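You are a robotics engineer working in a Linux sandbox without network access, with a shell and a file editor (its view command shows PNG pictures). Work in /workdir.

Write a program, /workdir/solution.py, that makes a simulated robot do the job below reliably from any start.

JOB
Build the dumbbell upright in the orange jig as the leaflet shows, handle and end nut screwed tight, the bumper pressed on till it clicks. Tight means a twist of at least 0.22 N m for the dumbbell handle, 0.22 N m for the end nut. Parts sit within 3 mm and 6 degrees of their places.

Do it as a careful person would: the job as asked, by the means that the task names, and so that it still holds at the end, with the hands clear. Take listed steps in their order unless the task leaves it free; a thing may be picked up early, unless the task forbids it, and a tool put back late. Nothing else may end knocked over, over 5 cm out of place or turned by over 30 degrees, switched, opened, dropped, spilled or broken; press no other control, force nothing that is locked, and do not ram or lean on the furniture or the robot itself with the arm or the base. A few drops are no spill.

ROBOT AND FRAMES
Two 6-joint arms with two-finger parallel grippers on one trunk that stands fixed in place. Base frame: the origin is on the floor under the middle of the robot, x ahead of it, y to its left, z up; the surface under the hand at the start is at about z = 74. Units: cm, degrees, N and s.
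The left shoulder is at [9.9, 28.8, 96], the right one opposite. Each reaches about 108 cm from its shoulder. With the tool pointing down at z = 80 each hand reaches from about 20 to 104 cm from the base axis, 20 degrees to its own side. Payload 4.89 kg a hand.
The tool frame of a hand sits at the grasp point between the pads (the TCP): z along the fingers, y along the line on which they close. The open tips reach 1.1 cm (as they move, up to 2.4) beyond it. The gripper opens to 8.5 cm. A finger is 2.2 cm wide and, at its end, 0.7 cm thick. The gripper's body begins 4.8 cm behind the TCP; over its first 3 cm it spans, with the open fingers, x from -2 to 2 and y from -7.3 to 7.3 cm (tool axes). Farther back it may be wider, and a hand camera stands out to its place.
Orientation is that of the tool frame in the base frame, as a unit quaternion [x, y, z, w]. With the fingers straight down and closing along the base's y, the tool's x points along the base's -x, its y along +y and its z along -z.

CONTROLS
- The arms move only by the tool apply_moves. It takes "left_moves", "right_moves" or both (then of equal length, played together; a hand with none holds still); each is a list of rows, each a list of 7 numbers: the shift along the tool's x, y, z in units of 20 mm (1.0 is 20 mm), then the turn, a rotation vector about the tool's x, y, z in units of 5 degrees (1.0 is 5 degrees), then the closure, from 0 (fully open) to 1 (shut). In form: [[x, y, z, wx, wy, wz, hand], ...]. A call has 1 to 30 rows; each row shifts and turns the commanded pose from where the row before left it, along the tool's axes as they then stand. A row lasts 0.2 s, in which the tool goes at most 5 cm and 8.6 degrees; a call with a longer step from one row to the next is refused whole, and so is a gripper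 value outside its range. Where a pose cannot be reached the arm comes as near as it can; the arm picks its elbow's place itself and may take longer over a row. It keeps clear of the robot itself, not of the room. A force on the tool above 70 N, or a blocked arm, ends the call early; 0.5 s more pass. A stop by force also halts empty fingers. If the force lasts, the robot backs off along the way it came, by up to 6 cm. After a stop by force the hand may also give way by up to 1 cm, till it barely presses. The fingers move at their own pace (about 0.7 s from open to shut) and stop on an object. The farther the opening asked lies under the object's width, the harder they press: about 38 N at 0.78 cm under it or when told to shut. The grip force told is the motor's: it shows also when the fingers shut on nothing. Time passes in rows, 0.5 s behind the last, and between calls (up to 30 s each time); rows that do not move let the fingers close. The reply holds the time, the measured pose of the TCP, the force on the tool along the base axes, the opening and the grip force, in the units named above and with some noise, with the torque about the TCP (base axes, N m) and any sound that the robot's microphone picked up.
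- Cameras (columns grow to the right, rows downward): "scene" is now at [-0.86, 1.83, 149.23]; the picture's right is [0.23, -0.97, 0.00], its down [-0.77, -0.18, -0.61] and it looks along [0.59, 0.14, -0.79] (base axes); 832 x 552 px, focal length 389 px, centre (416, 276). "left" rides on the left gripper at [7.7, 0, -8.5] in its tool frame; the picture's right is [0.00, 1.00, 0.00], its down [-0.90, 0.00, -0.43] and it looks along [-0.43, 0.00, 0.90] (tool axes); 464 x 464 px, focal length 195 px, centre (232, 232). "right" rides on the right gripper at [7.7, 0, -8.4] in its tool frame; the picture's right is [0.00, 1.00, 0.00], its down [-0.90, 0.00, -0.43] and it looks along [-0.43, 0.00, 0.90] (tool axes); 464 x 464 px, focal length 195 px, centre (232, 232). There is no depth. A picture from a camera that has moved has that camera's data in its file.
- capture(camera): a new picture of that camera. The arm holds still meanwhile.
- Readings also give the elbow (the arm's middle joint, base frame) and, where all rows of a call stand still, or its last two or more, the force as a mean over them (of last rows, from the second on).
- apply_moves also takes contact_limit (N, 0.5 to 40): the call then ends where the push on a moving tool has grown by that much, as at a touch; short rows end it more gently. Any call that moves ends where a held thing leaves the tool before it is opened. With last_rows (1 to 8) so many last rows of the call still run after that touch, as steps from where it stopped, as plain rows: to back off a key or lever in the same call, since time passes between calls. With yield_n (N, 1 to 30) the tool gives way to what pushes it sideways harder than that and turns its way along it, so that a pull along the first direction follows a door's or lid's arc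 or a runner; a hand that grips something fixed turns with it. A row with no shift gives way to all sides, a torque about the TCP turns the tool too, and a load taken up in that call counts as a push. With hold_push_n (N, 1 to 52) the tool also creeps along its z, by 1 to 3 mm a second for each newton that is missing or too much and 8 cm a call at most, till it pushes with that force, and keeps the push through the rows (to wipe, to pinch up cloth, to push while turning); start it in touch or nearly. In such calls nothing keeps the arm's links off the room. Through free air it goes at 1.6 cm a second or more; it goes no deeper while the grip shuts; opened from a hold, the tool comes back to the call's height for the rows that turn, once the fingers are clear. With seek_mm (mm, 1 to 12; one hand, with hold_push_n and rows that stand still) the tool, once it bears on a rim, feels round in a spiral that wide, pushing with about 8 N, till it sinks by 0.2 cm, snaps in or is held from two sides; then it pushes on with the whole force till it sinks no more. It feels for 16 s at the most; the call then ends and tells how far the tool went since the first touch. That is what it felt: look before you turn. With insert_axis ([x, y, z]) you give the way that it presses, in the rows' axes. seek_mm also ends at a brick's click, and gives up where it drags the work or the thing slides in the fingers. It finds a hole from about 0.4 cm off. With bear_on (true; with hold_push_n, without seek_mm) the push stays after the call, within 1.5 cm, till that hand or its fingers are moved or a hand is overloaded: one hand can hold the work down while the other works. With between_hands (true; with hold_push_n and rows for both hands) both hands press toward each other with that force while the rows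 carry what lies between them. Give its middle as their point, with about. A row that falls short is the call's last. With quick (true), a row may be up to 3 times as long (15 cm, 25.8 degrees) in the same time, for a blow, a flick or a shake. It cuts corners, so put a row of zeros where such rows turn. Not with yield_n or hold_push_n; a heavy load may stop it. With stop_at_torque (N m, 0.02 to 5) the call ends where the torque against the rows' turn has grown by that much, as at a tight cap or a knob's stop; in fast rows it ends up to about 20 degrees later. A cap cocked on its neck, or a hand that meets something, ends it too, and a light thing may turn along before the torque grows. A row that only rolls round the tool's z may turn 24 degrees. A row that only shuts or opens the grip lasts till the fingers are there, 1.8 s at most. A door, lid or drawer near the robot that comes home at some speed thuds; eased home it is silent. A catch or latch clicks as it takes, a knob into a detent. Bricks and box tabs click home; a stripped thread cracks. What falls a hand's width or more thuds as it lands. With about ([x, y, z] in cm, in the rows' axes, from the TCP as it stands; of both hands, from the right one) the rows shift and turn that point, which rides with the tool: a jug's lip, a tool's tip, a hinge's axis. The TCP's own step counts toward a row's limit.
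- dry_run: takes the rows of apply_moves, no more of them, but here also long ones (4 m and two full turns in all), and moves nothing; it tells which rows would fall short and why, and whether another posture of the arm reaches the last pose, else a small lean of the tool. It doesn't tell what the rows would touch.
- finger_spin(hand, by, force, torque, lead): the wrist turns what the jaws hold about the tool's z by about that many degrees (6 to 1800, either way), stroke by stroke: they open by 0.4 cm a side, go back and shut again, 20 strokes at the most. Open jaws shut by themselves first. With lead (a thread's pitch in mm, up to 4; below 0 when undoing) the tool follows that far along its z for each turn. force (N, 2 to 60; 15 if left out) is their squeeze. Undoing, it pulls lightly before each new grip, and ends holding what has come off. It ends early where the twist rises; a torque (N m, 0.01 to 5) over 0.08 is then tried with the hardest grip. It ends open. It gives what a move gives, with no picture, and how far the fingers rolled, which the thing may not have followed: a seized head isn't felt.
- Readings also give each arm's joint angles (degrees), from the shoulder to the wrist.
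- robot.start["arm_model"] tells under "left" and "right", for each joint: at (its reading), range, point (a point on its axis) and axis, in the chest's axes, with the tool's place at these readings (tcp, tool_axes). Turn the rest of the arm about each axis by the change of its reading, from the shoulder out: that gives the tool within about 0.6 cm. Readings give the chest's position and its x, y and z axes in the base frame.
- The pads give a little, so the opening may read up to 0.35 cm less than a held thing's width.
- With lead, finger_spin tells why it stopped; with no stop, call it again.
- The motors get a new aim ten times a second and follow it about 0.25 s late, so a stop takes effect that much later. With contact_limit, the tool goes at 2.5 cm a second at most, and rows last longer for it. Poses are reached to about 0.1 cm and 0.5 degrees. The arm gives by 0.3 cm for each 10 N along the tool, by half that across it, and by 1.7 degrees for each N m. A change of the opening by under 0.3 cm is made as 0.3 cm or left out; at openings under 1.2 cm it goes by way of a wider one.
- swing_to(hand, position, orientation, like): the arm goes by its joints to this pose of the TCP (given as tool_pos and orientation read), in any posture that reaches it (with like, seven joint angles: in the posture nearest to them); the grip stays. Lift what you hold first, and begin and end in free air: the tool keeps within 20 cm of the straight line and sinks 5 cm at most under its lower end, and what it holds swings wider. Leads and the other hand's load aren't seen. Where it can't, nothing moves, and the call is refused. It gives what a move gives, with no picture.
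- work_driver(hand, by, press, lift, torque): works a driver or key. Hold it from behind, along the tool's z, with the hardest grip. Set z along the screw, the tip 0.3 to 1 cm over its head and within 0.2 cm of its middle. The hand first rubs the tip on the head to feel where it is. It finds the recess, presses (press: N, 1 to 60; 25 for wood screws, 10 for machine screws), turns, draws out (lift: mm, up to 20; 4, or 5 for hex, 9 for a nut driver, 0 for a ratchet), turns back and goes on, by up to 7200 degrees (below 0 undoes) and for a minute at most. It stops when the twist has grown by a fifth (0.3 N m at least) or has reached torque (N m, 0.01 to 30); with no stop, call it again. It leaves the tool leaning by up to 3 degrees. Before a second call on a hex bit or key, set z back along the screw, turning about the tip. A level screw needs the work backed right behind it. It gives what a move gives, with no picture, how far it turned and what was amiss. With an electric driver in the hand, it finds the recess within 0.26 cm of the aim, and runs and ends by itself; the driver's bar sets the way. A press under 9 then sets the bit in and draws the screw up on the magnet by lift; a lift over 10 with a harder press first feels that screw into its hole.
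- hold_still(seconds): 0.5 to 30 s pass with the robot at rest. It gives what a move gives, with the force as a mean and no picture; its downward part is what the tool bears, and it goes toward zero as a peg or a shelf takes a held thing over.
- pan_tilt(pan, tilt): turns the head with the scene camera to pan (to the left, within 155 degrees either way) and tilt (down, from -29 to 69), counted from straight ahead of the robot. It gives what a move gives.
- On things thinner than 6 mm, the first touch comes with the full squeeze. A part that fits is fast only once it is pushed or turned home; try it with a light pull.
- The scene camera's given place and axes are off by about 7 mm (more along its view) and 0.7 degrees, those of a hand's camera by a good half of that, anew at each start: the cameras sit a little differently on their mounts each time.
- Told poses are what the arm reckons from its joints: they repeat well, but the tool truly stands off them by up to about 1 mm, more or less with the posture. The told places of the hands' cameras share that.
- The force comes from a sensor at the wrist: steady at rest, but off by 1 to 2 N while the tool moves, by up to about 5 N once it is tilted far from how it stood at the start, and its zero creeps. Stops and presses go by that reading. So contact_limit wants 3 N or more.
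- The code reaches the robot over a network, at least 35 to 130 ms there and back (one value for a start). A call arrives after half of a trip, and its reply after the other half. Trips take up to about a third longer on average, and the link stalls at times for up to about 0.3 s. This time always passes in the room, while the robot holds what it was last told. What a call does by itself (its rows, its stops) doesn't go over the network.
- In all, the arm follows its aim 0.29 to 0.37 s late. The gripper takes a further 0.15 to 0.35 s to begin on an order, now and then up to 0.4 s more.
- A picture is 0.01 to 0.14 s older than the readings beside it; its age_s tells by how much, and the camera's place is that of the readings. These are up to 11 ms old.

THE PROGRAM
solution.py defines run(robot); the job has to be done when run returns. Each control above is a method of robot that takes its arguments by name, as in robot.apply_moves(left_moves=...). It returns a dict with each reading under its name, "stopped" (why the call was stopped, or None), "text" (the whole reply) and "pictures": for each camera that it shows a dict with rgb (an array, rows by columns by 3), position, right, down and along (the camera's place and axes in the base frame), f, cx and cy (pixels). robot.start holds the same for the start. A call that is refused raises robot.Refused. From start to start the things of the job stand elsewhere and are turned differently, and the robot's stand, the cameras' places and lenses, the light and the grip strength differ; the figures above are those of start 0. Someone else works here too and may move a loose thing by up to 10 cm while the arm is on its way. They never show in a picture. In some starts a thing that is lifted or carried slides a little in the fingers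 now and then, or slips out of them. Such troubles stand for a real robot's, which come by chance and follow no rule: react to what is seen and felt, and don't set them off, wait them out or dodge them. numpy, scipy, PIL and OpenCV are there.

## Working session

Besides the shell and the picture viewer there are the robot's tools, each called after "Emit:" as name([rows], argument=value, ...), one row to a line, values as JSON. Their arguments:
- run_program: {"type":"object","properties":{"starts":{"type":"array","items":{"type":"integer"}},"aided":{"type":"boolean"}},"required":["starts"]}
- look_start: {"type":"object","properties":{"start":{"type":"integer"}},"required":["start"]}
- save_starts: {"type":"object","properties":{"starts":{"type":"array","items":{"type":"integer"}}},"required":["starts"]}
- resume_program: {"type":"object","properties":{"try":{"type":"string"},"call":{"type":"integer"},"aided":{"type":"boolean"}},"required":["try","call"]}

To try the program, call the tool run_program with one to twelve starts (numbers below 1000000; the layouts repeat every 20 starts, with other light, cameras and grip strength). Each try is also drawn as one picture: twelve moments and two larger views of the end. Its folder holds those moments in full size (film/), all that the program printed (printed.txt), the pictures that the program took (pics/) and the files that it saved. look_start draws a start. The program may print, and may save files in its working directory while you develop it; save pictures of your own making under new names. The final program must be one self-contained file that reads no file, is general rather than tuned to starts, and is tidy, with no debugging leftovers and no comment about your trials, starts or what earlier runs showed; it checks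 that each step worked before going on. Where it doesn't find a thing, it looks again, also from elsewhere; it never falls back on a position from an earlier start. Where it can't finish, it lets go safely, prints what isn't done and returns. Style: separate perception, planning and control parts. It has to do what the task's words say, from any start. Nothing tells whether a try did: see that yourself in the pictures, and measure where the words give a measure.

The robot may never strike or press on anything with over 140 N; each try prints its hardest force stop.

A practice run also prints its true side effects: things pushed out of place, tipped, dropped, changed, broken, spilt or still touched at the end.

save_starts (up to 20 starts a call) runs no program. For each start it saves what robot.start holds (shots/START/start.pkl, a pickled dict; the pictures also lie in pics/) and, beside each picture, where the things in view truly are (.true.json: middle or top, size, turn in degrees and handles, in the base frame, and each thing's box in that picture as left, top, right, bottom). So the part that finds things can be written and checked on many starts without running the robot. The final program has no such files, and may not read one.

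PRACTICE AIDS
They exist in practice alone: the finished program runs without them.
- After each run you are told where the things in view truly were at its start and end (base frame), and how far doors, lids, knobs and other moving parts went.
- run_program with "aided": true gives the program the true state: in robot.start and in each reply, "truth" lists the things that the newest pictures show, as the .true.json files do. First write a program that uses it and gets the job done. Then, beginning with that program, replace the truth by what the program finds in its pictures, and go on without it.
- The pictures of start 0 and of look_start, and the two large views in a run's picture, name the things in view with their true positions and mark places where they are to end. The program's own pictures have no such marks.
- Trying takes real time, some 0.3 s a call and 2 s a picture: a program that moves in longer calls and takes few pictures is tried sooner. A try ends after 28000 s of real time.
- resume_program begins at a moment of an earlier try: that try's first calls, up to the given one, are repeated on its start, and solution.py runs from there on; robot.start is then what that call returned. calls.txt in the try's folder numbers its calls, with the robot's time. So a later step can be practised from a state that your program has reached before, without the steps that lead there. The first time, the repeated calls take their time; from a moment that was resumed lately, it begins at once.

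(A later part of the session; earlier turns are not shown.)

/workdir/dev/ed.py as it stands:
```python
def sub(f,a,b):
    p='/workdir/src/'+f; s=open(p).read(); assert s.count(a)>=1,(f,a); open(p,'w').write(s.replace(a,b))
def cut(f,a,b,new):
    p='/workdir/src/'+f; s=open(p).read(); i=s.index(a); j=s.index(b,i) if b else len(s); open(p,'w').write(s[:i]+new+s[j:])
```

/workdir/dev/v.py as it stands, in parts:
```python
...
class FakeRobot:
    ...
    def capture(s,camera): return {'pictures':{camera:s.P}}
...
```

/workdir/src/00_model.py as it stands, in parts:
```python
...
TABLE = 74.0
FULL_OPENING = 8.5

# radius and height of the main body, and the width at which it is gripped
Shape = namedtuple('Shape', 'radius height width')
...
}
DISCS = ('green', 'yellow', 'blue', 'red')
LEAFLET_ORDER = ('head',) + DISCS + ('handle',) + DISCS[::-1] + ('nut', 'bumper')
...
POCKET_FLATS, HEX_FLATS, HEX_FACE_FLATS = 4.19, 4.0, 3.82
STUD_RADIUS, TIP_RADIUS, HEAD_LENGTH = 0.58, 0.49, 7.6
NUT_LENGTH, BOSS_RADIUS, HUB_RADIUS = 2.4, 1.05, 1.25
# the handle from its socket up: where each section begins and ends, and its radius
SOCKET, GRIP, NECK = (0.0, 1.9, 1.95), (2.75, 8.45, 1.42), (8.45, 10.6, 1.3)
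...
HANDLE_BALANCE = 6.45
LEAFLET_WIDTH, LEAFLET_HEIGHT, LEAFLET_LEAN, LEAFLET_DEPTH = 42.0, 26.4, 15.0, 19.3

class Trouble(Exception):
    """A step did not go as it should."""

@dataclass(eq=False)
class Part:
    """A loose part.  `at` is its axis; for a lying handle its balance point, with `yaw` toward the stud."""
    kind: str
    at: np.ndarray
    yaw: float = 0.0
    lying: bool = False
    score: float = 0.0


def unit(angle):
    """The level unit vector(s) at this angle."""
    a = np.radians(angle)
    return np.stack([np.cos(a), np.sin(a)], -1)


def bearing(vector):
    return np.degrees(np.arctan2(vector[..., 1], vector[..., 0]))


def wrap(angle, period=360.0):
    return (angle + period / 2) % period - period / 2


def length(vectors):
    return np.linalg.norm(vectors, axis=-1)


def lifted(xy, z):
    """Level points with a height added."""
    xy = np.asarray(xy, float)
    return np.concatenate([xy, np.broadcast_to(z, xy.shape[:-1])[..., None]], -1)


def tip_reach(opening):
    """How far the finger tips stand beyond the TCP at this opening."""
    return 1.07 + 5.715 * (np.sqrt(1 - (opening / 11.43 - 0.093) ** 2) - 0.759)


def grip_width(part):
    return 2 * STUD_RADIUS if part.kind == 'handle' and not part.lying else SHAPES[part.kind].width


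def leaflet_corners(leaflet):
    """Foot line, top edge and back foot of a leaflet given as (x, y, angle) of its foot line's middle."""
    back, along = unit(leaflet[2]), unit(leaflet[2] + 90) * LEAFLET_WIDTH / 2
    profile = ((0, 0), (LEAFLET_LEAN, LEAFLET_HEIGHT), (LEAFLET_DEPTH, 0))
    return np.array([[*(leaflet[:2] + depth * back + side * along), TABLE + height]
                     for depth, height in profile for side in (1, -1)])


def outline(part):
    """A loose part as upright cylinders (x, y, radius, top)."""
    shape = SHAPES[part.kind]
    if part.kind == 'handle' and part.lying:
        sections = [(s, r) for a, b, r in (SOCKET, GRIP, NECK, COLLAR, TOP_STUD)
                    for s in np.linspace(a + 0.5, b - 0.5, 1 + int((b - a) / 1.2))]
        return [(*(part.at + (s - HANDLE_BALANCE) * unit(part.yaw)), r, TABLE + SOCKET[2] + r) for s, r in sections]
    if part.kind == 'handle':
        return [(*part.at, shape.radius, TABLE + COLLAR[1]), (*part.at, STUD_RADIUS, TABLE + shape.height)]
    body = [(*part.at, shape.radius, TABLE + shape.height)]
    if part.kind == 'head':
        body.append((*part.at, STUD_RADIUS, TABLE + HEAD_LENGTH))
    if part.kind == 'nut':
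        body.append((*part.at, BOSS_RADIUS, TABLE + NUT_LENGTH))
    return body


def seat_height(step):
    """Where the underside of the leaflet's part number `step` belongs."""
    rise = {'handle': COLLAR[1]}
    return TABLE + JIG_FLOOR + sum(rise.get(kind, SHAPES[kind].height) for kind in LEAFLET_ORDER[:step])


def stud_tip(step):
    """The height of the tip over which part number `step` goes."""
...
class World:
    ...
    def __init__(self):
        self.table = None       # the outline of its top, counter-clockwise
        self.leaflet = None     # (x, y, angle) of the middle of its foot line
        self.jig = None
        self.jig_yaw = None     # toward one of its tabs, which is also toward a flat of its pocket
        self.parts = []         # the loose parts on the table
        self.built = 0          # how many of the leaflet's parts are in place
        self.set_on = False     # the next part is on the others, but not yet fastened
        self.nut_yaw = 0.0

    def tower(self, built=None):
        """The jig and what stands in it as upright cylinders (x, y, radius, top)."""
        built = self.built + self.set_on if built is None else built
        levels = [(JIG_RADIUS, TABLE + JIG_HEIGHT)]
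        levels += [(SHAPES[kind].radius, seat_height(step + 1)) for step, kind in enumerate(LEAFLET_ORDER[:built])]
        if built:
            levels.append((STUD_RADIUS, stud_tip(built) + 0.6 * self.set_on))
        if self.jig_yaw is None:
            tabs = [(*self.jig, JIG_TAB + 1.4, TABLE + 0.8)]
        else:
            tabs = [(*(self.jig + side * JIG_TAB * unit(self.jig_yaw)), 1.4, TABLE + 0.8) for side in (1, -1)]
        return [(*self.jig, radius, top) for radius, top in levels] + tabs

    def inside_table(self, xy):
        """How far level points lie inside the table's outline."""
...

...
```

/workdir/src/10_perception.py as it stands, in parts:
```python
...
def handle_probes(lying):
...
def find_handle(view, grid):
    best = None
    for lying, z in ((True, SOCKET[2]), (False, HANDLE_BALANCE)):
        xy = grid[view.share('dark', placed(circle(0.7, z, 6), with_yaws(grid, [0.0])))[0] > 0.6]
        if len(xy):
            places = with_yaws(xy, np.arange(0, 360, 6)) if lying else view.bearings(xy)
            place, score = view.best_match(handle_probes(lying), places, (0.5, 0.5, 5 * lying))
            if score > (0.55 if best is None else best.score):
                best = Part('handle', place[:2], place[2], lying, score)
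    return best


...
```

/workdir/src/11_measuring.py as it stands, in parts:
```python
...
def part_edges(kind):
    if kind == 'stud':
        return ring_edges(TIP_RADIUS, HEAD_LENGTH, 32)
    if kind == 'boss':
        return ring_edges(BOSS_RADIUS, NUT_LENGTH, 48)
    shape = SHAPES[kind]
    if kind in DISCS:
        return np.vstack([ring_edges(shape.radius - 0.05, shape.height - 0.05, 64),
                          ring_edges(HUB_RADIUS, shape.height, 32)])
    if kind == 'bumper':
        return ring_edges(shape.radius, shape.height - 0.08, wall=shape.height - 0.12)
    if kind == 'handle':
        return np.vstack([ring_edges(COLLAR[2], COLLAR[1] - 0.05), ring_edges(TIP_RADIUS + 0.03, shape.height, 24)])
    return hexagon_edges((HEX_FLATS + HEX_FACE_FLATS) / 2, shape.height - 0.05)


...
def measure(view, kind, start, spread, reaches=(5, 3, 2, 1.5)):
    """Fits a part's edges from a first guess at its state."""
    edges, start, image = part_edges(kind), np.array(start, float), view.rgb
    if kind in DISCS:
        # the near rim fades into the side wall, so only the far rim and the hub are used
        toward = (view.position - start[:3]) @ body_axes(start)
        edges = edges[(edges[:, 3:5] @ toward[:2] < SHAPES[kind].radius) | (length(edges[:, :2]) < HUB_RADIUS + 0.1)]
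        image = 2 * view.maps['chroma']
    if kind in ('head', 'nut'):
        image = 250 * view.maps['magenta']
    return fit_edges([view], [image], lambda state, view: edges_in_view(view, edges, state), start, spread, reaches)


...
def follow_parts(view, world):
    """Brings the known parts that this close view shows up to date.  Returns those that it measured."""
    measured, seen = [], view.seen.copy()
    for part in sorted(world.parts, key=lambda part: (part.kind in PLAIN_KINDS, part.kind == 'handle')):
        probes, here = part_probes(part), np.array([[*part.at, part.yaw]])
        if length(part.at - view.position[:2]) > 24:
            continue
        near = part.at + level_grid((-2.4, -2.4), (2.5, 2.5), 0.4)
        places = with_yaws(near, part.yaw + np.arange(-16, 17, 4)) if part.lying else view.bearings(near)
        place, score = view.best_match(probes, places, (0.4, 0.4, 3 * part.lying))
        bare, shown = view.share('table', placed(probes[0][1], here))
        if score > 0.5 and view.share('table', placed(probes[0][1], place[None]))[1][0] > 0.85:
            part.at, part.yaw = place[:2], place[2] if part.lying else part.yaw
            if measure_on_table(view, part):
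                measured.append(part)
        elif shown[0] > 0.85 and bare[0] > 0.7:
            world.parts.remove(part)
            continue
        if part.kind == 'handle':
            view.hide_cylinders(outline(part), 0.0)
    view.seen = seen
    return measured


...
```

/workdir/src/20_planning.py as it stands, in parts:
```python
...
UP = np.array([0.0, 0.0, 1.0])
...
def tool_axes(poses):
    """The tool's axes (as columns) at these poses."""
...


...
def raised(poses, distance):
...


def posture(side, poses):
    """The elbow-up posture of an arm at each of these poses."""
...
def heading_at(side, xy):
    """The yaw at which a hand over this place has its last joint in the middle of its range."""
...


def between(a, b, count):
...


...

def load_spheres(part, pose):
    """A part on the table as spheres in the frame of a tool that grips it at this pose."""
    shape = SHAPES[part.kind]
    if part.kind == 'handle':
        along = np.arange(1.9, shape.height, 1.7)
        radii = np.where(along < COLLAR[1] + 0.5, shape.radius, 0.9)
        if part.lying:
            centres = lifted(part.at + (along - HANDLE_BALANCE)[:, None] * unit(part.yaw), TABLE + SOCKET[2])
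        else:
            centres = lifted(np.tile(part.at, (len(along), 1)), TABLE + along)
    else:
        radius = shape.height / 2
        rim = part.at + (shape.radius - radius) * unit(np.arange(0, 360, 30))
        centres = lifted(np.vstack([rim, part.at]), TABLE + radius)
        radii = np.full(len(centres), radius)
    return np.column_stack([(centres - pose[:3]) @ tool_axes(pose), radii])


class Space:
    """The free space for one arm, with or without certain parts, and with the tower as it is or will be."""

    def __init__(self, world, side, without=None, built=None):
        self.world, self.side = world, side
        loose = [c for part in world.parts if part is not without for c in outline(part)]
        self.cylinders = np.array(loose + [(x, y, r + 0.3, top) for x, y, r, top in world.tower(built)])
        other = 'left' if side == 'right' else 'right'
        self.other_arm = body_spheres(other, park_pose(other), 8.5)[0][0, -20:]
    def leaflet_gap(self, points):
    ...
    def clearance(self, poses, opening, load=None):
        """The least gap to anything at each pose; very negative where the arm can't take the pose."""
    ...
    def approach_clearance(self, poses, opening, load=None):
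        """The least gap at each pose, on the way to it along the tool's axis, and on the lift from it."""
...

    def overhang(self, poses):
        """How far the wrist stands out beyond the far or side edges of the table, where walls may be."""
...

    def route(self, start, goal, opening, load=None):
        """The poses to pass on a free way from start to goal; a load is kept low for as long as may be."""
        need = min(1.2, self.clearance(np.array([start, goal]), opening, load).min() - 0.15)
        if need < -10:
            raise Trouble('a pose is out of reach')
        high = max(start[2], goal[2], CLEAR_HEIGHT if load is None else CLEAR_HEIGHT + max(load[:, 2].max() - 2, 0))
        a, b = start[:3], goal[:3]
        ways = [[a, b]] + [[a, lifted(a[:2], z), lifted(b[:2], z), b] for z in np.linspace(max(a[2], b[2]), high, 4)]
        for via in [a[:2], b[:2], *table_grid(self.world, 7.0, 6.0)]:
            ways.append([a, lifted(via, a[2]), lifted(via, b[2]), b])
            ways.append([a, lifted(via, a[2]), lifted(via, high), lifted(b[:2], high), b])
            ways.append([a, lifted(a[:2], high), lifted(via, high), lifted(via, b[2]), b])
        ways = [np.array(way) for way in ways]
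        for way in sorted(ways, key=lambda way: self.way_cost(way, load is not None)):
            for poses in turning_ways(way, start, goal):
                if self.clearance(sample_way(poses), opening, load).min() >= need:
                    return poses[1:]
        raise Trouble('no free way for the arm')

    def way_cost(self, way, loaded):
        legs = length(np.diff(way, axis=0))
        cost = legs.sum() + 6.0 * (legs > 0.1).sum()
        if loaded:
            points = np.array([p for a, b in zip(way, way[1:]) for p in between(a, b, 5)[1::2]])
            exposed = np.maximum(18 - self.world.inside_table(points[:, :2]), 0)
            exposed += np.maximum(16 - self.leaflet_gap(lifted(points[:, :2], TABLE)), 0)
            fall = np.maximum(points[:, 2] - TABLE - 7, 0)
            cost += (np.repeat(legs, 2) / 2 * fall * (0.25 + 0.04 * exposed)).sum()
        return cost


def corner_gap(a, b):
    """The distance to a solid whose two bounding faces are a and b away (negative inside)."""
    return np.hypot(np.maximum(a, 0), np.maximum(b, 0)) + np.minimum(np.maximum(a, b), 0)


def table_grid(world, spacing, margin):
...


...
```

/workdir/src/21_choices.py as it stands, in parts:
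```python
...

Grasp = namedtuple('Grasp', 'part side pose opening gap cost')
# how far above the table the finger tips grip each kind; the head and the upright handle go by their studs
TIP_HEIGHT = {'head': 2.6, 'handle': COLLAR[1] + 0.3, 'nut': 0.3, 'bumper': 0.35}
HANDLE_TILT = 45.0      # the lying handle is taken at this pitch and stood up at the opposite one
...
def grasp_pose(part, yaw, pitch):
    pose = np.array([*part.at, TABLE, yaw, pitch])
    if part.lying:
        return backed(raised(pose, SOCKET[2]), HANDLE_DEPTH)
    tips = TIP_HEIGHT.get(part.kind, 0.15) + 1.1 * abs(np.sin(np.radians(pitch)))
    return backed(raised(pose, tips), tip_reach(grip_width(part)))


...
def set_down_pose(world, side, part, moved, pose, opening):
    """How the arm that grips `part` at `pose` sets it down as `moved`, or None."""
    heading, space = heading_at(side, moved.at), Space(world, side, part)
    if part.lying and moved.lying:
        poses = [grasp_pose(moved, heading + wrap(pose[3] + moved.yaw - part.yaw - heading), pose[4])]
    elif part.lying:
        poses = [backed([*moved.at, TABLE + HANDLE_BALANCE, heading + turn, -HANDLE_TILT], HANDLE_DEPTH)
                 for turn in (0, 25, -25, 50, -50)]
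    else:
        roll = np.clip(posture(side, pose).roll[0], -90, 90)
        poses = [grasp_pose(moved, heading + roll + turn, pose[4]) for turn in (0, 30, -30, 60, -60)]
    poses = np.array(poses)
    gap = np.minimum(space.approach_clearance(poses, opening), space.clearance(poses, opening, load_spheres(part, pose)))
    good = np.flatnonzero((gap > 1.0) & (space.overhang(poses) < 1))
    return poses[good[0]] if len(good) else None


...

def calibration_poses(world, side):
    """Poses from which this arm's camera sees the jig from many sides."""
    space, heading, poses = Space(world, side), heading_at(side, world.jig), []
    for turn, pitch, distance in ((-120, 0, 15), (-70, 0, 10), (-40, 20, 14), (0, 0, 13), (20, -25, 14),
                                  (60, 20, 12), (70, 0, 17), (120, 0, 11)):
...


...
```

```bash
cd /workdir && cp -r src src_v1 && cat > /tmp/e1.py <<'EOF'
from ed import *
cut('00_model.py',"# radius and height of the main body","DISCS = (",'''# radius and height of a part's main body, how far up from its underside its middle is, and the width gripped
Shape = namedtuple('Shape', 'radius height middle width')
SHAPES = {
    'head': Shape(2.3, 1.7, 3.8, 1.16),
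    'green': Shape(2.35, 1.0, 0.5, 4.7),
    'yellow': Shape(2.55, 1.12, 0.56, 5.1),
    'blue': Shape(2.75, 1.23, 0.62, 5.5),
    'red': Shape(2.95, 1.37, 0.68, 5.9),
    'handle': Shape(1.95, 17.45, 6.45, 2.8),
    'nut': Shape(2.3, 1.7, 0.85, 4.0),
    'bumper': Shape(1.65, 1.2, 0.6, 3.3),
}
HEXAGONS = ('head', 'nut')
''')
cut('00_model.py',"# the handle from its socket up","LEAFLET_WIDTH",'''THREAD_PITCH = 0.175
Section = namedtuple('Section', 'start end radius')
SOCKET, GRIP, NECK = Section(0.0, 1.9, 1.95), Section(2.75, 8.45, 1.42), Section(8.45, 10.6, 1.3)
COLLAR, TOP_STUD = Section(10.6, 11.65, 1.9), Section(11.65, 17.45, STUD_RADIUS)
HANDLE_MIDDLE = SHAPES['handle'].middle
''')
cut('00_model.py',"@dataclass(eq=False)\nclass Part","def unit(",'''@dataclass(eq=False)
class Part:
    """A loose part.  Its axis leans by `tilt` toward `yaw`; if it doesn't lean, `yaw` is toward a flat."""
    kind: str
    at: np.ndarray              # where its middle is
    yaw: float = 0.0
    tilt: float = 0.0
    rise: float = 0.0           # how far its lowest point is above the table
    score: float = 0.0
    doubtful: bool = False      # it may lie anyhow, and has to be looked at from several sides

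    @property
    def axis(self):
        return leaning(self.yaw, self.tilt)

    @property
    def middle(self):
        return lifted(self.at, TABLE + self.rise + resting_height(self.kind, self.tilt))

    @property
    def stands(self):
        """Upright on the table."""
        return self.tilt == 0 and self.rise == 0

    @property
    def askew(self):
        """Not as parts are laid out: upright on the table, or the handle lying on it."""
        return self.rise > 0 or self.tilt not in ((0, 90) if self.kind == 'handle' else (0,))

    def point(self, along):
        """The point of its axis this far from its underside."""
        return self.middle + (along - SHAPES[self.kind].middle) * self.axis


''')
sub('00_model.py','''def tip_reach(opening):''','''def leaning(yaw, tilt):
    """The unit vector(s) that lean from the vertical by `tilt` toward `yaw`."""
    cos, sin = np.moveaxis(unit(tilt), -1, 0)
    return lifted(unit(yaw) * sin[..., None], cos)


def sections(kind):
    """A part as cylinders along its axis, from its underside up."""
    if kind == 'handle':
        return [SOCKET, GRIP, NECK, COLLAR, TOP_STUD]
    body = Section(0.0, SHAPES[kind].height, SHAPES[kind].radius)
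    tops = {'head': [Section(body.end, HEAD_LENGTH, STUD_RADIUS)], 'nut': [Section(body.end, NUT_LENGTH, BOSS_RADIUS)]}
    return [body] + tops.get(kind, [])


def resting_height(kind, tilt):
    """How high the middle of a part is above the ground that it touches at this tilt."""
    cos, sin = np.moveaxis(unit(tilt), -1, 0)
    widest = HEX_FLATS / 2 if kind in HEXAGONS else np.inf
    return np.max([min(section.radius, widest) * np.abs(sin) - (along - SHAPES[kind].middle) * cos
                   for section in sections(kind) for along in section[:2]], 0)


def tip_reach(opening):''')
cut('00_model.py',"def grip_width(part):","def leaflet_corners",'''def by_stud(part):
    """Whether a part is gripped by its stud."""
    return part.kind == 'head' or (part.kind == 'handle' and part.tilt < 20)


def grip_width(part):
    return 2 * STUD_RADIUS if by_stud(part) else SHAPES[part.kind].width


''')
cut('00_model.py',"def outline(part):","def seat_height",'''def outline(part):
    """A loose part as upright cylinders (x, y, radius, top)."""
    cos, sin = np.abs(unit(part.tilt))
    cylinders = []
    for start, end, radius in sections(part.kind):
        count = 1 + int((end - start) * sin / 1.4)
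        half = (end - start) / count / 2
        for x, y, z in (part.point(along) for along in np.linspace(start + half, end - half, count)):
            cylinders.append((x, y, radius, z + radius * sin + half * cos))
    return cylinders


''')
sub('00_model.py',"{'handle': COLLAR[1]}","{'handle': COLLAR.end}")
sub('00_model.py','''        self.set_on = False     # the next part is on the others, but not yet fastened
        self.nut_yaw = 0.0
''','''        self.set_on = False     # the next part is on the others, but not yet fastened
        self.slack = 0.0        # how far that part still has to go down
        self.nut_yaw = 0.0      # toward a flat of the nut, once it is on
        self.upset = False      # something has fallen, so parts may lie anyhow
''')
sub('00_model.py',"stud_tip(built) + 0.6 * self.set_on","stud_tip(built) + self.slack")
sub('00_model.py','''levels += [(SHAPES[kind].radius, seat_height(step + 1)) for step, kind in enumerate(LEAFLET_ORDER[:built])]
        if built:''','''levels += [(SHAPES[kind].radius, seat_height(step + 1)) for step, kind in enumerate(LEAFLET_ORDER[:built])]
        if 0 < built < len(LEAFLET_ORDER):''')
for f in ('10_perception.py','11_measuring.py'):
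    s=open('/workdir/src/'+f).read()
    s=s.replace('HANDLE_BALANCE','HANDLE_MIDDLE').replace('SOCKET[2]','SOCKET.radius').replace('COLLAR[1]','COLLAR.end').replace('COLLAR[2]','COLLAR.radius').replace('GRIP[0]','GRIP.start').replace('GRIP[1]','GRIP.end').replace('GRIP[2]','GRIP.radius').replace("in ('head', 'nut')","in HEXAGONS")
    open('/workdir/src/'+f,'w').write(s)
sub('10_perception.py',"    if part.lying:\n        return handle_probes(True)","    if part.kind == 'handle' and part.tilt:\n        return handle_probes(True)")
sub('10_perception.py',"Part('handle', place[:2], place[2], lying, score)","Part('handle', place[:2], place[2], 90.0 * lying, score=score)")
sub('11_measuring.py',"    if part.lying:\n        state","    if part.tilt:\n        state")
sub('11_measuring.py',"if length(part.at - view.position[:2]) > 24:","if part.askew or length(part.at - view.position[:2]) > 24:")
sub('11_measuring.py',"if part.lying else view.bearings","if part.tilt else view.bearings")
sub('11_measuring.py',"3 * part.lying","3 * bool(part.tilt)")
sub('11_measuring.py',"place[2] if part.lying else","place[2] if part.tilt else")
cut('20_planning.py',"def load_spheres","class Space",'''def load_spheres(part, pose):
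    """A loose part as spheres in the frame of a tool that grips it at this pose."""
    spheres, across = [], np.array([leaning(part.yaw, part.tilt + 90), lifted(unit(part.yaw + 90), 0.0)])
    for start, end, radius in sections(part.kind):
        ball = min(radius, (end - start) / 2)
        rim = (radius - ball) * unit(np.arange(0, 360, 30)) @ across if radius > ball else np.zeros((1, 3))
        for along in np.linspace(start + ball, end - ball, 1 + int((end - start) / ball - 1.5)):
            spheres += [(*((centre - pose[:3]) @ tool_axes(pose)), ball) for centre in part.point(along) + rim]
    return np.array(spheres)


''')
cut('20_planning.py',"    def way_cost","def corner_gap",'''    def way_cost(self, way, loaded):
        """Short ways are better; a load should not be high up, least of all over other things or near an edge."""
        legs = length(np.diff(way, axis=0))
        cost = legs.sum() + 6.0 * (legs > 0.1).sum()
        if loaded:
            points = np.array([p for a, b in zip(way, way[1:]) for p in between(a, b, 9)[1::2]])
            things = (length(points[:, None, :2] - self.cylinders[:, :2]) - self.cylinders[:, 2]).min(1)
            exposed = (np.maximum(18 - self.world.inside_table(points[:, :2]), 0) + 2 * np.clip(5 - things, 0, 3)
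                       + np.maximum(16 - self.leaflet_gap(lifted(points[:, :2], TABLE)), 0))
            fall = np.maximum(points[:, 2] - TABLE - 6, 0)
            cost += (np.repeat(legs, 4) / 4 * fall * (0.25 + 0.04 * exposed)).sum()
        return cost


''')
sub('20_planning.py','''        for via in [a[:2], b[:2], *table_grid(self.world, 7.0, 6.0)]:''','''        round_jig = self.world.jig + 9.0 * unit(np.arange(0, 360, 30))
        for via in [a[:2], b[:2], *round_jig, *table_grid(self.world, 8.0, 6.0)]:''')
cut('21_choices.py',"Grasp = namedtuple","def calibration_poses",'''# `turn` is the change of pitch between taking a part and setting it down
Grasp = namedtuple('Grasp', 'part side pose opening turn gap cost')
PAD_HALF, PAD_DEPTH = 1.1, 1.2      # half the width of a pad, and how far the tips should go past a part's middle
TIP_GAP = 0.15          # between the finger tips and the ground
LOOK_ASIDE = 7.7        # how far past the stud the tool is when its camera is right over it
HOVER = 1.7             # how far above a stud a part is brought
LEAST_GAP = 0.05


def grasp_pose(part, yaw, pitch):
    """The pose for gripping a part; where the ground is near, the pads take it with their lower corner."""
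    point = part.point(COLLAR.end + 1.5) if part.kind == 'handle' and by_stud(part) else part.middle
    room = point[2] - TABLE - part.rise - TIP_GAP
    if part.kind not in ('head', 'handle'):
        room = min(room, PAD_DEPTH)
    cos, sin = np.abs(unit(pitch))
    aside = PAD_HALF * max(1 - room / (PAD_DEPTH * cos + PAD_HALF * sin), 0) * min(abs(pitch) / 35, 1)
    depth = min((room - (PAD_HALF - aside) * sin) / cos, PAD_DEPTH)
    pose = np.array([*point, yaw, pitch])
    pose[:3] -= tool_axes(pose) @ [-np.sign(pitch) * aside, 0, tip_reach(grip_width(part)) - depth]
    return pose


def grasp_openings(part):
    """The openings with which a part may be approached, the better first."""
    if part.kind in ('head', 'handle'):
        return [5.4, 4.6]
    width = 2 * SHAPES[part.kind].radius if part.askew else grip_width(part)
    return [width + 1.7, width + 0.9]


def cover_of(world, part):
    """Another part that reaches over this one, or None."""
    for other in world.parts:
        if other is not part and not other.stands and other.middle[2] > part.middle[2] - 1.5 * part.stands:
            if any(length(np.subtract(a[:2], b[:2])) < a[2] + b[2] - 0.25 for a in outline(part) for b in outline(other)):
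                return other
    return None


def righting_turn(part):
    """By how much a part is turned toward upright in one go; a flat one tips the last of the way by itself."""
    if part.kind in ('head', 'handle') or part.tilt < 30:
        return min(part.tilt, 95.0)
    return float(np.clip(part.tilt - 30, 30, 85))


def grasp_angles(part, heading, pitches, turn):
    """The (yaw, pitch, turn) of the grasps worth trying.  A leaning part is taken from its two sides."""
    if 0 < part.tilt < 180:
        slack = [0] if part.tilt > 30 else [0, 25, -25]
        ways = [(part.yaw + back + off, sense) for back, sense in ((0, -1), (180, 1)) for off in slack]
    else:
        yaws = part.yaw + np.arange(30, 390, 60) if part.kind == 'nut' else heading + np.arange(-150, 151, 10)
        ways = list(itertools.product(yaws, (-1, 1) if turn else (0,)))
    return np.array([(heading + wrap(yaw - heading), pitch, sense * turn) for yaw, sense in ways for pitch in pitches])


def best_grasp(world, side, part, pitches=(0.0,), turn=0.0, built=None, without=None):
    """The best grasp of this arm on a part at one of these pitches, or None."""
    if cover_of(world, without or part):
        return None
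    angles = grasp_angles(part, heading_at(side, part.at), pitches, turn)
    poses = np.array([grasp_pose(part, yaw, pitch) for yaw, pitch, _ in angles])
    space, arm = Space(world, side, without or part, built), posture(side, poses)
    liked_roll = 70 if part.kind in ('handle', 'nut') and part.stands else 0
    ends = np.array([angles[:, 1], angles[:, 1] + angles[:, 2]])
    effort = (np.abs(arm.roll - liked_roll) / 60 + np.abs(ends - 0.1 * turn).max(0) / 10
              + np.maximum(arm.stretch - 76, 0) / 2 + space.overhang(poses) / 3)
    feasible = (ends[1] > (-46 if part.kind == 'handle' else -36)) & (ends[1] < 61)
    best = None
    for rank, opening in enumerate(grasp_openings(part)):
        gap = np.where(feasible, space.approach_clearance(poses, opening), -1.0)
        cost = effort + 2.0 * rank + 8 * np.maximum(0.8 - gap, 0) + 0.7 * np.maximum(2.5 - gap, 0)
        i = np.argmin(np.where(gap > LEAST_GAP, cost, np.inf))
        if gap[i] > LEAST_GAP and (best is None or cost[i] < best.cost):
            best = Grasp(part, side, poses[i], opening, angles[i, 2], gap[i], cost[i])
    return best


def station(world, side, step, yaws=None):
    """The pose in which this arm holds part number `step` over its stud, or None if it can't work there."""
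    part, heading = Part(LEAFLET_ORDER[step], world.jig), heading_at(side, world.jig)
    space = Space(world, side, built=step)
    for yaw in heading + np.array([0, 40, -40, 80, -80]) if yaws is None else yaws:
        held = grasp_pose(part, yaw, 0.0)
        pose = raised(held, stud_tip(step) + HOVER - TABLE)
        poses = np.array([pose, stack_look(world, step, yaw), raised(pose, 2.0)])
        if (space.clearance(poses[::2], grip_width(part), load_spheres(part, held)).min() > 0.6
                and space.clearance(poses, FULL_OPENING).min() > 0.6 and posture(side, poses).stretch.max() < 79.5):
            return pose
    return None


def stack_look(world, step, yaw):
    """The pose from which a hand's camera looks straight down on the first `step` parts."""
    return np.array([*(world.jig + LOOK_ASIDE * unit(yaw)), stud_tip(step) + 3.8, yaw, 0.0])


def station_yaws(world, grasp):
    """Yaws at which to bring a gripped part to the jig, the better first."""
    part, heading, roll = grasp.part, heading_at(grasp.side, world.jig), posture(grasp.side, grasp.pose).roll[0]
    if part.kind == 'head':
        yaws = heading + wrap(grasp.pose[3] - part.yaw + world.jig_yaw + np.arange(0, 360, 60) - heading)
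    else:
        yaws = heading + np.arange(-140, 141, 20)
    liked = heading + (140 if part.kind in ('handle', 'nut') else np.clip(roll, -40, 40))
    return yaws[np.argsort(np.abs(yaws - liked))]


def seat_pose(grasp, step, axis, yaw):
    """The pose at which a gripped part would sit in its place round this axis."""
    under = (grasp.part.point(0.0) - grasp.pose[:3]) @ tool_axes(grasp.pose) * [1, 0, 1]
    pose = np.array([*axis, seat_height(step), yaw, 0.0])
    pose[:3] -= tool_axes(pose) @ under
    return pose


def direct_grasp(world, part, step, sides, built=None, without=None):
    """The best upright grasp on a part by an arm that can also fit it as number `step`, or None."""
    grasps = [best_grasp(world, side, part, built=built, without=without)
              for side in sides if part.stands and station(world, side, step) is not None]
    return min(filter(None, grasps), key=lambda grasp: grasp.cost, default=None)


def easy_later(world, part, sides, without=None):
    """Whether a part can be taken with room to spare once the handle stands in the jig."""
    step = len(LEAFLET_ORDER) - 1 - LEAFLET_ORDER[::-1].index(part.kind)
    grasp = direct_grasp(world, part, step, sides, built=step, without=without)
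    return grasp is not None and grasp.gap > 0.3


def righting_grasps(world, part, sides, without=None):
    """The grasps with which a part can be turned toward upright, the better first."""
    turn = righting_turn(part)
    pitches = (turn / 2,) if part.kind == 'handle' and part.tilt > 60 else np.arange(-30.0, 61.0, 10.0)
    grasps = [best_grasp(world, side, part, pitches, turn, without=without) for side in sides]
    least = LEAST_GAP if part.askew else 0.3
    return sorted((grasp for grasp in grasps if grasp and grasp.gap > least), key=lambda grasp: grasp.cost)


def moving_grasps(world, part, sides):
    """The grasps with which a part can be moved as it lies, the better first."""
    for pitches in [(0.0,)] + ([] if by_stud(part) else [(-30.0, -15.0, 15.0, 30.0, 45.0)]):
        grasps = [best_grasp(world, side, part, pitches) for side in sides]
        yield from sorted(filter(None, grasps), key=lambda grasp: grasp.cost)


def free_spots(world, part, room, avoid):
    """Places on the table with about this much free room round them, the better first."""
    grid = table_grid(world, 2.5, 9.0)
    things = np.array([c for other in world.parts if other is not part for c in outline(other)]
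                      + world.tower() + [(*xy, 3.0, TABLE) for xy in avoid])
    free = (length(grid[:, None] - things[:, :2]) - things[:, 2]).min(1)
    leaflet = Space(world, 'left').leaflet_gap(lifted(grid, TABLE))
    to_jig = length(grid - world.jig)
    cost = (0.15 * length(grid - part.at) + 0.2 * np.abs(to_jig - 20) + 3.0 * np.maximum(room - free, 0)
            + 0.8 * np.maximum(20 - leaflet, 0) + 0.8 * np.maximum(20 - world.inside_table(grid), 0))
    usable = (free > 0.6 * room) & (leaflet > 7) & (to_jig > 12)
    return grid[usable][np.argsort(cost[usable])]


def set_down_at(grasp, xy, yaw):
    """The pose at which a gripped part touches the table at this place, and the part as it then settles."""
    part, pose = grasp.part, np.array([*xy, TABLE, yaw, grasp.pose[4] + grasp.turn])
    carry = tool_axes(pose) @ tool_axes(grasp.pose).T
    axis = carry @ part.axis
    tilt = np.degrees(np.arccos(np.clip(axis[2], -1, 1)))
    pose[:3] += resting_height(part.kind, tilt) * UP - carry @ (part.middle - grasp.pose[:3])
    cos, sin = np.abs(unit(pose[4]))
    pose[2] = max(pose[2], TABLE + tip_reach(grip_width(part)) * cos + PAD_HALF * sin)
    settled = 0.0 if tilt < 50 else 180.0 if tilt > 130 else 90.0
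    moved = Part(part.kind, xy, bearing(axis) if settled == 90 else part.yaw + yaw - grasp.pose[3], settled)
    moved.doubtful = part.askew
    return moved, pose


def plan_move(world, grasp, suits=lambda moved: True, avoid=()):
    """Where and how to set a gripped part down so that suits(moved part) holds: (moved part, pose) or None."""
    part, side = grasp.part, grasp.side
    space, load = Space(world, side, part), load_spheres(part, grasp.pose)
    room = 10.0 if part.kind == 'handle' or part.tilt > 30 else SHAPES[part.kind].radius + 4.5
    stays_lying = part.tilt > 30 and not grasp.turn
    roll = 0 if abs(grasp.turn) > 30 else np.clip(posture(side, grasp.pose).roll[0], -90, 90)
    rolls = [60, -60, 90, -90, 20, -20, 120, -120] if stays_lying else roll + np.array([0, 25, -25, 50, -50])
    for xy in free_spots(world, part, room, avoid)[:150]:
        options = [set_down_at(grasp, xy, heading_at(side, xy) + roll) for roll in rolls]
        poses = np.array([pose for _, pose in options])
        gap = np.minimum(space.approach_clearance(poses, grasp.opening), space.clearance(poses, grasp.opening, load))
        for i in np.flatnonzero((gap > (0.3 if part.askew else 1.0)) & (space.overhang(poses) < 1))[:8 if stays_lying else 1]:
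            if suits(options[i][0]):
                return options[i]
    return None


''')
EOF
dev/py /tmp/e1.py && cat > src/30_control.py <<'EOF'
# ======================================================================================
# Control
# ======================================================================================

GIVE = 0.03             # cm by which an arm gives for each newton along its tool


class Slip(Trouble):
    """A part has left the fingers."""

    def __init__(self, kind, place):
        super().__init__(f'the {kind} part slipped out of the fingers')
        self.kind, self.place = kind, place


class Arm:
    """One arm with its gripper and camera.  Keeps track of the pose that it was last told."""

    def __init__(self, robot, side):
        self.robot, self.side = robot, side
        self.mount = np.zeros(6)        # the correction of the camera's mount
        self.offset = np.zeros(3)       # from the arm's own reckoning to the world's
        self.hold = None                # the grasp with which it holds a loose part
        self.told_opening = FULL_OPENING
        self.heard = ''                 # the sounds since this was last cleared
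        self.read(robot.start)
        self.take_pose_as_told()

    def read(self, reply):
        side = self.side
        self.position = np.array(reply[side + '_tool_pos'], float) + self.offset
        self.axes = Rotation.from_quat(reply[side + '_orientation']).as_matrix()
        self.force = np.array(reply.get(side + '_mean force', reply[side + '_force']), float)
        self.torque = np.array(reply[side + '_ft_torque'], float)
        self.opening = reply[side + '_opening']
        self.stopped = reply.get('stopped')
        self.heard += ''.join(line for line in reply.get('text', '').lower().split('\n') if line.startswith('heard'))

    def take_pose_as_told(self):
        self.told_position, self.told_axes = self.position.copy(), self.axes.copy()
        yaw = bearing(self.axes[:2, 1]) - 90
        pitch = np.degrees(np.arctan2(self.axes[2, 0], -self.axes[2, 2]))
        self.pose = np.array([*self.position, yaw, pitch])
        heading = posture(self.side, self.pose).heading[0]
        self.pose[3] = heading + wrap(yaw - heading)

    def calibrate(self, mount, shift):
        self.mount, self.offset = mount, self.offset + shift
        self.position = self.position + shift
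        self.take_pose_as_told()

    @property
    def roll_angle(self):
        return posture(self.side, self.pose).roll[0]

    @property
    def load(self):
        return self.hold and load_spheres(self.hold.part, self.hold.pose)

    def at_height(self, z):
        return np.array([*self.pose[:2], z, *self.pose[3:]])

    def picture(self):
        return self.robot.capture(camera=self.side)['pictures'][self.side]

    # ---- moves ----

    def row(self, shift=(0, 0, 0), turn=(0, 0, 0)):
        closure = np.clip(1 - self.told_opening / FULL_OPENING, 0, 1)
        return [float(v) for v in (*np.divide(shift, 2.0), *np.divide(turn, 5.0), closure)]

    def play(self, rows, **options):
        """Runs rows, in as many calls as they need.  True if nothing stopped them."""
        for first in range(0, len(rows), 30):
            try:
                self.read(self.robot.apply_moves(**{self.side + '_moves': rows[first:first + 30]}, **options))
            except self.robot.Refused as refusal:
                self.take_pose_as_told()
                raise Trouble(f'a move was refused: {refusal}') from refusal
            if self.stopped:
                self.take_pose_as_told()
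            self.check_hold()
            if self.stopped:
                return False
        return True

    def rows_to(self, goal, step, turn):
        start = np.array([*self.told_position, *self.pose[3:]])
        count = max(1, int(np.ceil(max(length(goal[:3] - start[:3]) / step, length(goal[3:] - start[3:]) / turn))))
        rows = []
        for pose in between(start, goal, count + 1)[1:]:
            axes = tool_axes(pose)
            rows.append(self.row((pose[:3] - self.told_position) @ self.told_axes,
                                 Rotation.from_matrix(self.told_axes.T @ axes).as_rotvec(degrees=True)))
            self.told_position, self.told_axes = pose[:3], axes
        self.pose = goal.copy()
        return rows

    def move(self, goal, step=4.5, turn=7.0, settle=0, **options):
        """Goes straight toward a pose.  True if the call was not stopped on the way."""
        rows = self.rows_to(np.array(goal, float), step, turn)
        if not self.play(rows + [self.row()] * settle, **options):
            return False
        miss = self.position - self.told_position
        twist = Rotation.from_matrix(self.told_axes.T @ self.axes).as_rotvec()
        if length(miss) > 0.6 or length(twist) > 0.05:
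            self.take_pose_as_told()
        elif settle:
            self.told_position = self.told_position + miss / 2
            self.told_axes = self.told_axes @ Rotation.from_rotvec(twist / 2).as_matrix()
        return True

    def go(self, goal, **options):
        """A move through free air."""
        if not self.move(goal, **options):
            raise Trouble(f'the {self.side} arm was stopped: {self.stopped}')
        if length(self.position - goal[:3]) > 2.0:
            raise Trouble(f'the {self.side} arm fell short')

    def go_exactly(self, goal):
        for _ in range(3):
            if length(self.position[:2] - goal[:2]) < 0.05 and length(self.pose - goal) < 0.05:
                return
            self.go(goal, step=2.5, settle=1)

    def touch(self, goal, limit=5.0):
        """Goes gently toward a pose.  True if something was touched on the way."""
        return not self.move(goal, step=0.45, contact_limit=limit)

    def push(self, force, rows=5, **options):
        """Pushes along the tool with this force, then eases off.  Returns the height at which it pushed."""
        self.play([self.row()] * rows, hold_push_n=force, **options)
        height = self.position[2]
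        self.play([self.row(shift=(0, 0, -GIVE * max(self.force[2], 0) / 2))] * 2)
        self.take_pose_as_told()
        return height

    def roll(self, degrees, rate, **options):
        """Turns about the tool's axis, clockwise seen from above, at this many degrees a row.  True if not stopped."""
        count = int(np.ceil(abs(degrees) / rate))
        done = self.play([self.row(turn=(0, 0, degrees / count))] * count, **options)
        if done:
            self.told_axes = self.told_axes @ Rotation.from_rotvec([0, 0, degrees], degrees=True).as_matrix()
            self.pose[3] -= degrees
        return done

    # ---- fingers ----

    def set_opening(self, opening):
        self.told_opening = float(np.clip(opening, 0, FULL_OPENING))
        self.play([self.row()])

    def grip(self, least, most):
        """Shuts.  True if there is something between these widths in the fingers."""
        self.set_opening(0.0)
        return least - 0.4 < self.opening < most + 0.3

    def check_hold(self):
        if self.hold and (self.opening < grip_width(self.hold.part) - 0.6 or 'left the tool' in (self.stopped or '')):
            kind, self.hold = self.hold.part.kind, None
            self.take_pose_as_told()
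            raise Slip(kind, self.position[:2])

    def release(self, opening):
        self.hold = None
        self.set_opening(opening)
        self.take_pose_as_told()


EOF
grep -n "heard\|left the tool\|!" runs/019_*/log.txt | cut -c1-200 | sed -n 1,24p; grep -h "stroke\|pull" runs/019_*25*/log.txt | cut -c1-170 | head -40
```

```text
runs/019_start23/log.txt:27:  86.2 c52   ! left stopped in row 5 (left hand): it sank and bears again, or is held from two sides  [67.63  3.75 80.87] 1.16
runs/019_start23/log.txt:30:  96.6 c56   ! left stopped in row 5 (left hand): it sank and bears again, or is held from two sides  [67.68  3.7  80.8 ] 1.16
runs/019_start23/log.txt:33: 106.5 c60   ! left stopped in row 5 (left hand): it sank and bears again, or is held from two sides  [67.79  3.81 79.59] 1.16
runs/019_start23/log.txt:140: 503.6 c260   ! right stopped in row 8 (right hand): the held thing left the tool  [ 64.38 -11.87  81.36] 3.12
runs/019_start23/log.txt:194: 741.8 c366   ! left stopped in row 3 (left hand): the held thing left the tool  [56.37  7.38 81.45] 2.36
runs/019_start23/log.txt:207: 764.3 c379   ! left stopped in row 5 (left hand): the force on the tool changed by as much as was asked heard: snap [ 67.78   3.73 101.98] 3.25
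runs/019_start24/log.txt:181: 669.4 c344   ! right  heard: snap [ 57.89  13.85 101.97] 3.28
runs/019_start24/log.txt:182: 669.4 c344 press 15 0.13 [-1.43 -1.29 12.62] heard: snap 3.28
runs/019_start26/log.txt:27:  77.1 c51   ! right stopped in row 5 (right hand): it sank and bears again, or is held from two sides  [67.75  8.66 79.58] 1.16
runs/019_start26/log.txt:149: 498.5 c269   ! right stopped in row 4 (right hand): the held thing left the tool  [54.59 10.71 81.38] 3.07
runs/019_start26/log.txt:159: 516.6 c279   ! left stopped in row 7 (left hand): the held thing left the tool heard: thud [ 55.7   10.89 102.54] 3.07
runs/019_start26/log.txt:216: 762.8 c387   ! left  heard: snap [ 67.79   8.8  101.74] 3.27
runs/019_start26/log.txt:217: 762.8 c387 press 15 -0.02 [-2.6   0.93 12.73] heard: snap 3.27
 264.9 c152 stroke handle 230.45 False 0.48 0.00 [-0.5  1.9 -0.2] None
 265.8 c153 pull 0.00 0.00 [-0.4  2.1 -0.2]
 266.9 c154 pull 0.15 0.01 [-0.4  1.5 -5.3]
 267.7 c155 pull 0.30 0.01 [-0.5  1.5 -9.1]
 269.0 c156 pull 0.00 0.00 [-1.1  1.2 -0.2]
 289.4 c164 stroke handle 299.77 False 0.20 0.03 [-0.6  1.5  5.5] None
 290.3 c165 pull 0.00 0.00 [-0.52  1.41  5.41]
 291.4 c166 pull 0.15 0.01 [-0.2  1.5  1.1]
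 293.1 c167 pull 0.30 0.01 [0.  0.4 0.8]
 294.1 c168 pull 0.00 0.00 [-0.8  1.3  0.3]
 317.2 c175 stroke handle 300.00 False -0.07 0.03 [-0.4  2.5  3.5] None
 335.5 c182 stroke handle 299.89 True -0.18 -0.19 [0.3 1.5 1.3] stopped in row 9 (left hand): the torque grew by the amount asked; the commanded pose is now the measured 
 496.1 c281 stroke nut 230.10 False 0.92 0.04 [ 1.1 -0.2  2.7] None
 497.0 c282 pull 0.00 0.00 [0.8 0.  2.7]
 498.0 c283 pull 0.15 0.01 [ 0.3 -0.6 -1.8]
 498.9 c284 pull 0.30 0.01 [ 0.  -0.5 -5.3]
 499.9 c285 pull 0.00 0.00 [ 0.1 -0.7  1.5]
 518.5 c291 stroke nut 299.75 False 0.67 0.02 [ 0.7 -0.9  3.9] None
 519.4 c292 pull 0.00 0.00 [ 0.59 -0.81  3.7 ]
 520.4 c293 pull 0.15 0.00 [ 0.2 -0.7  1.1]
 522.1 c294 pull 0.30 0.01 [-0.3 -0.8 -4.7]
 524.0 c295 pull 0.00 0.00 [-0.5 -1.2  0.7]
 545.8 c303 stroke nut 300.33 False 0.42 0.03 [-0.3  0.   3.8] None
 564.6 c309 stroke nut 299.91 False 0.09 0.05 [ 0.3 -0.3  3.6] None
 585.1 c315 stroke nut 300.58 False -0.17 0.02 [ 0.6 -0.8  3.5] None
 604.1 c323 stroke nut 299.85 True -0.39 -0.04 [-1.9 -0.8  1.8] stopped in row 9 (right hand): the torque grew by the amount asked; the commanded pose is now the measured
 633.5 c337 stroke nut 287.11 True -0.39 -0.05 [ 1.  -0.4  0.7] stopped in row 5 (right hand): the torque grew by the amount asked; the commanded pose is now the measured
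 662.0 c355 stroke nut 289.06 True -0.42 -0.20 [ 0.3 -1.2  0.7] stopped in row 20 (right hand): the torque grew by the amount asked; the commanded pose is now the measure
```

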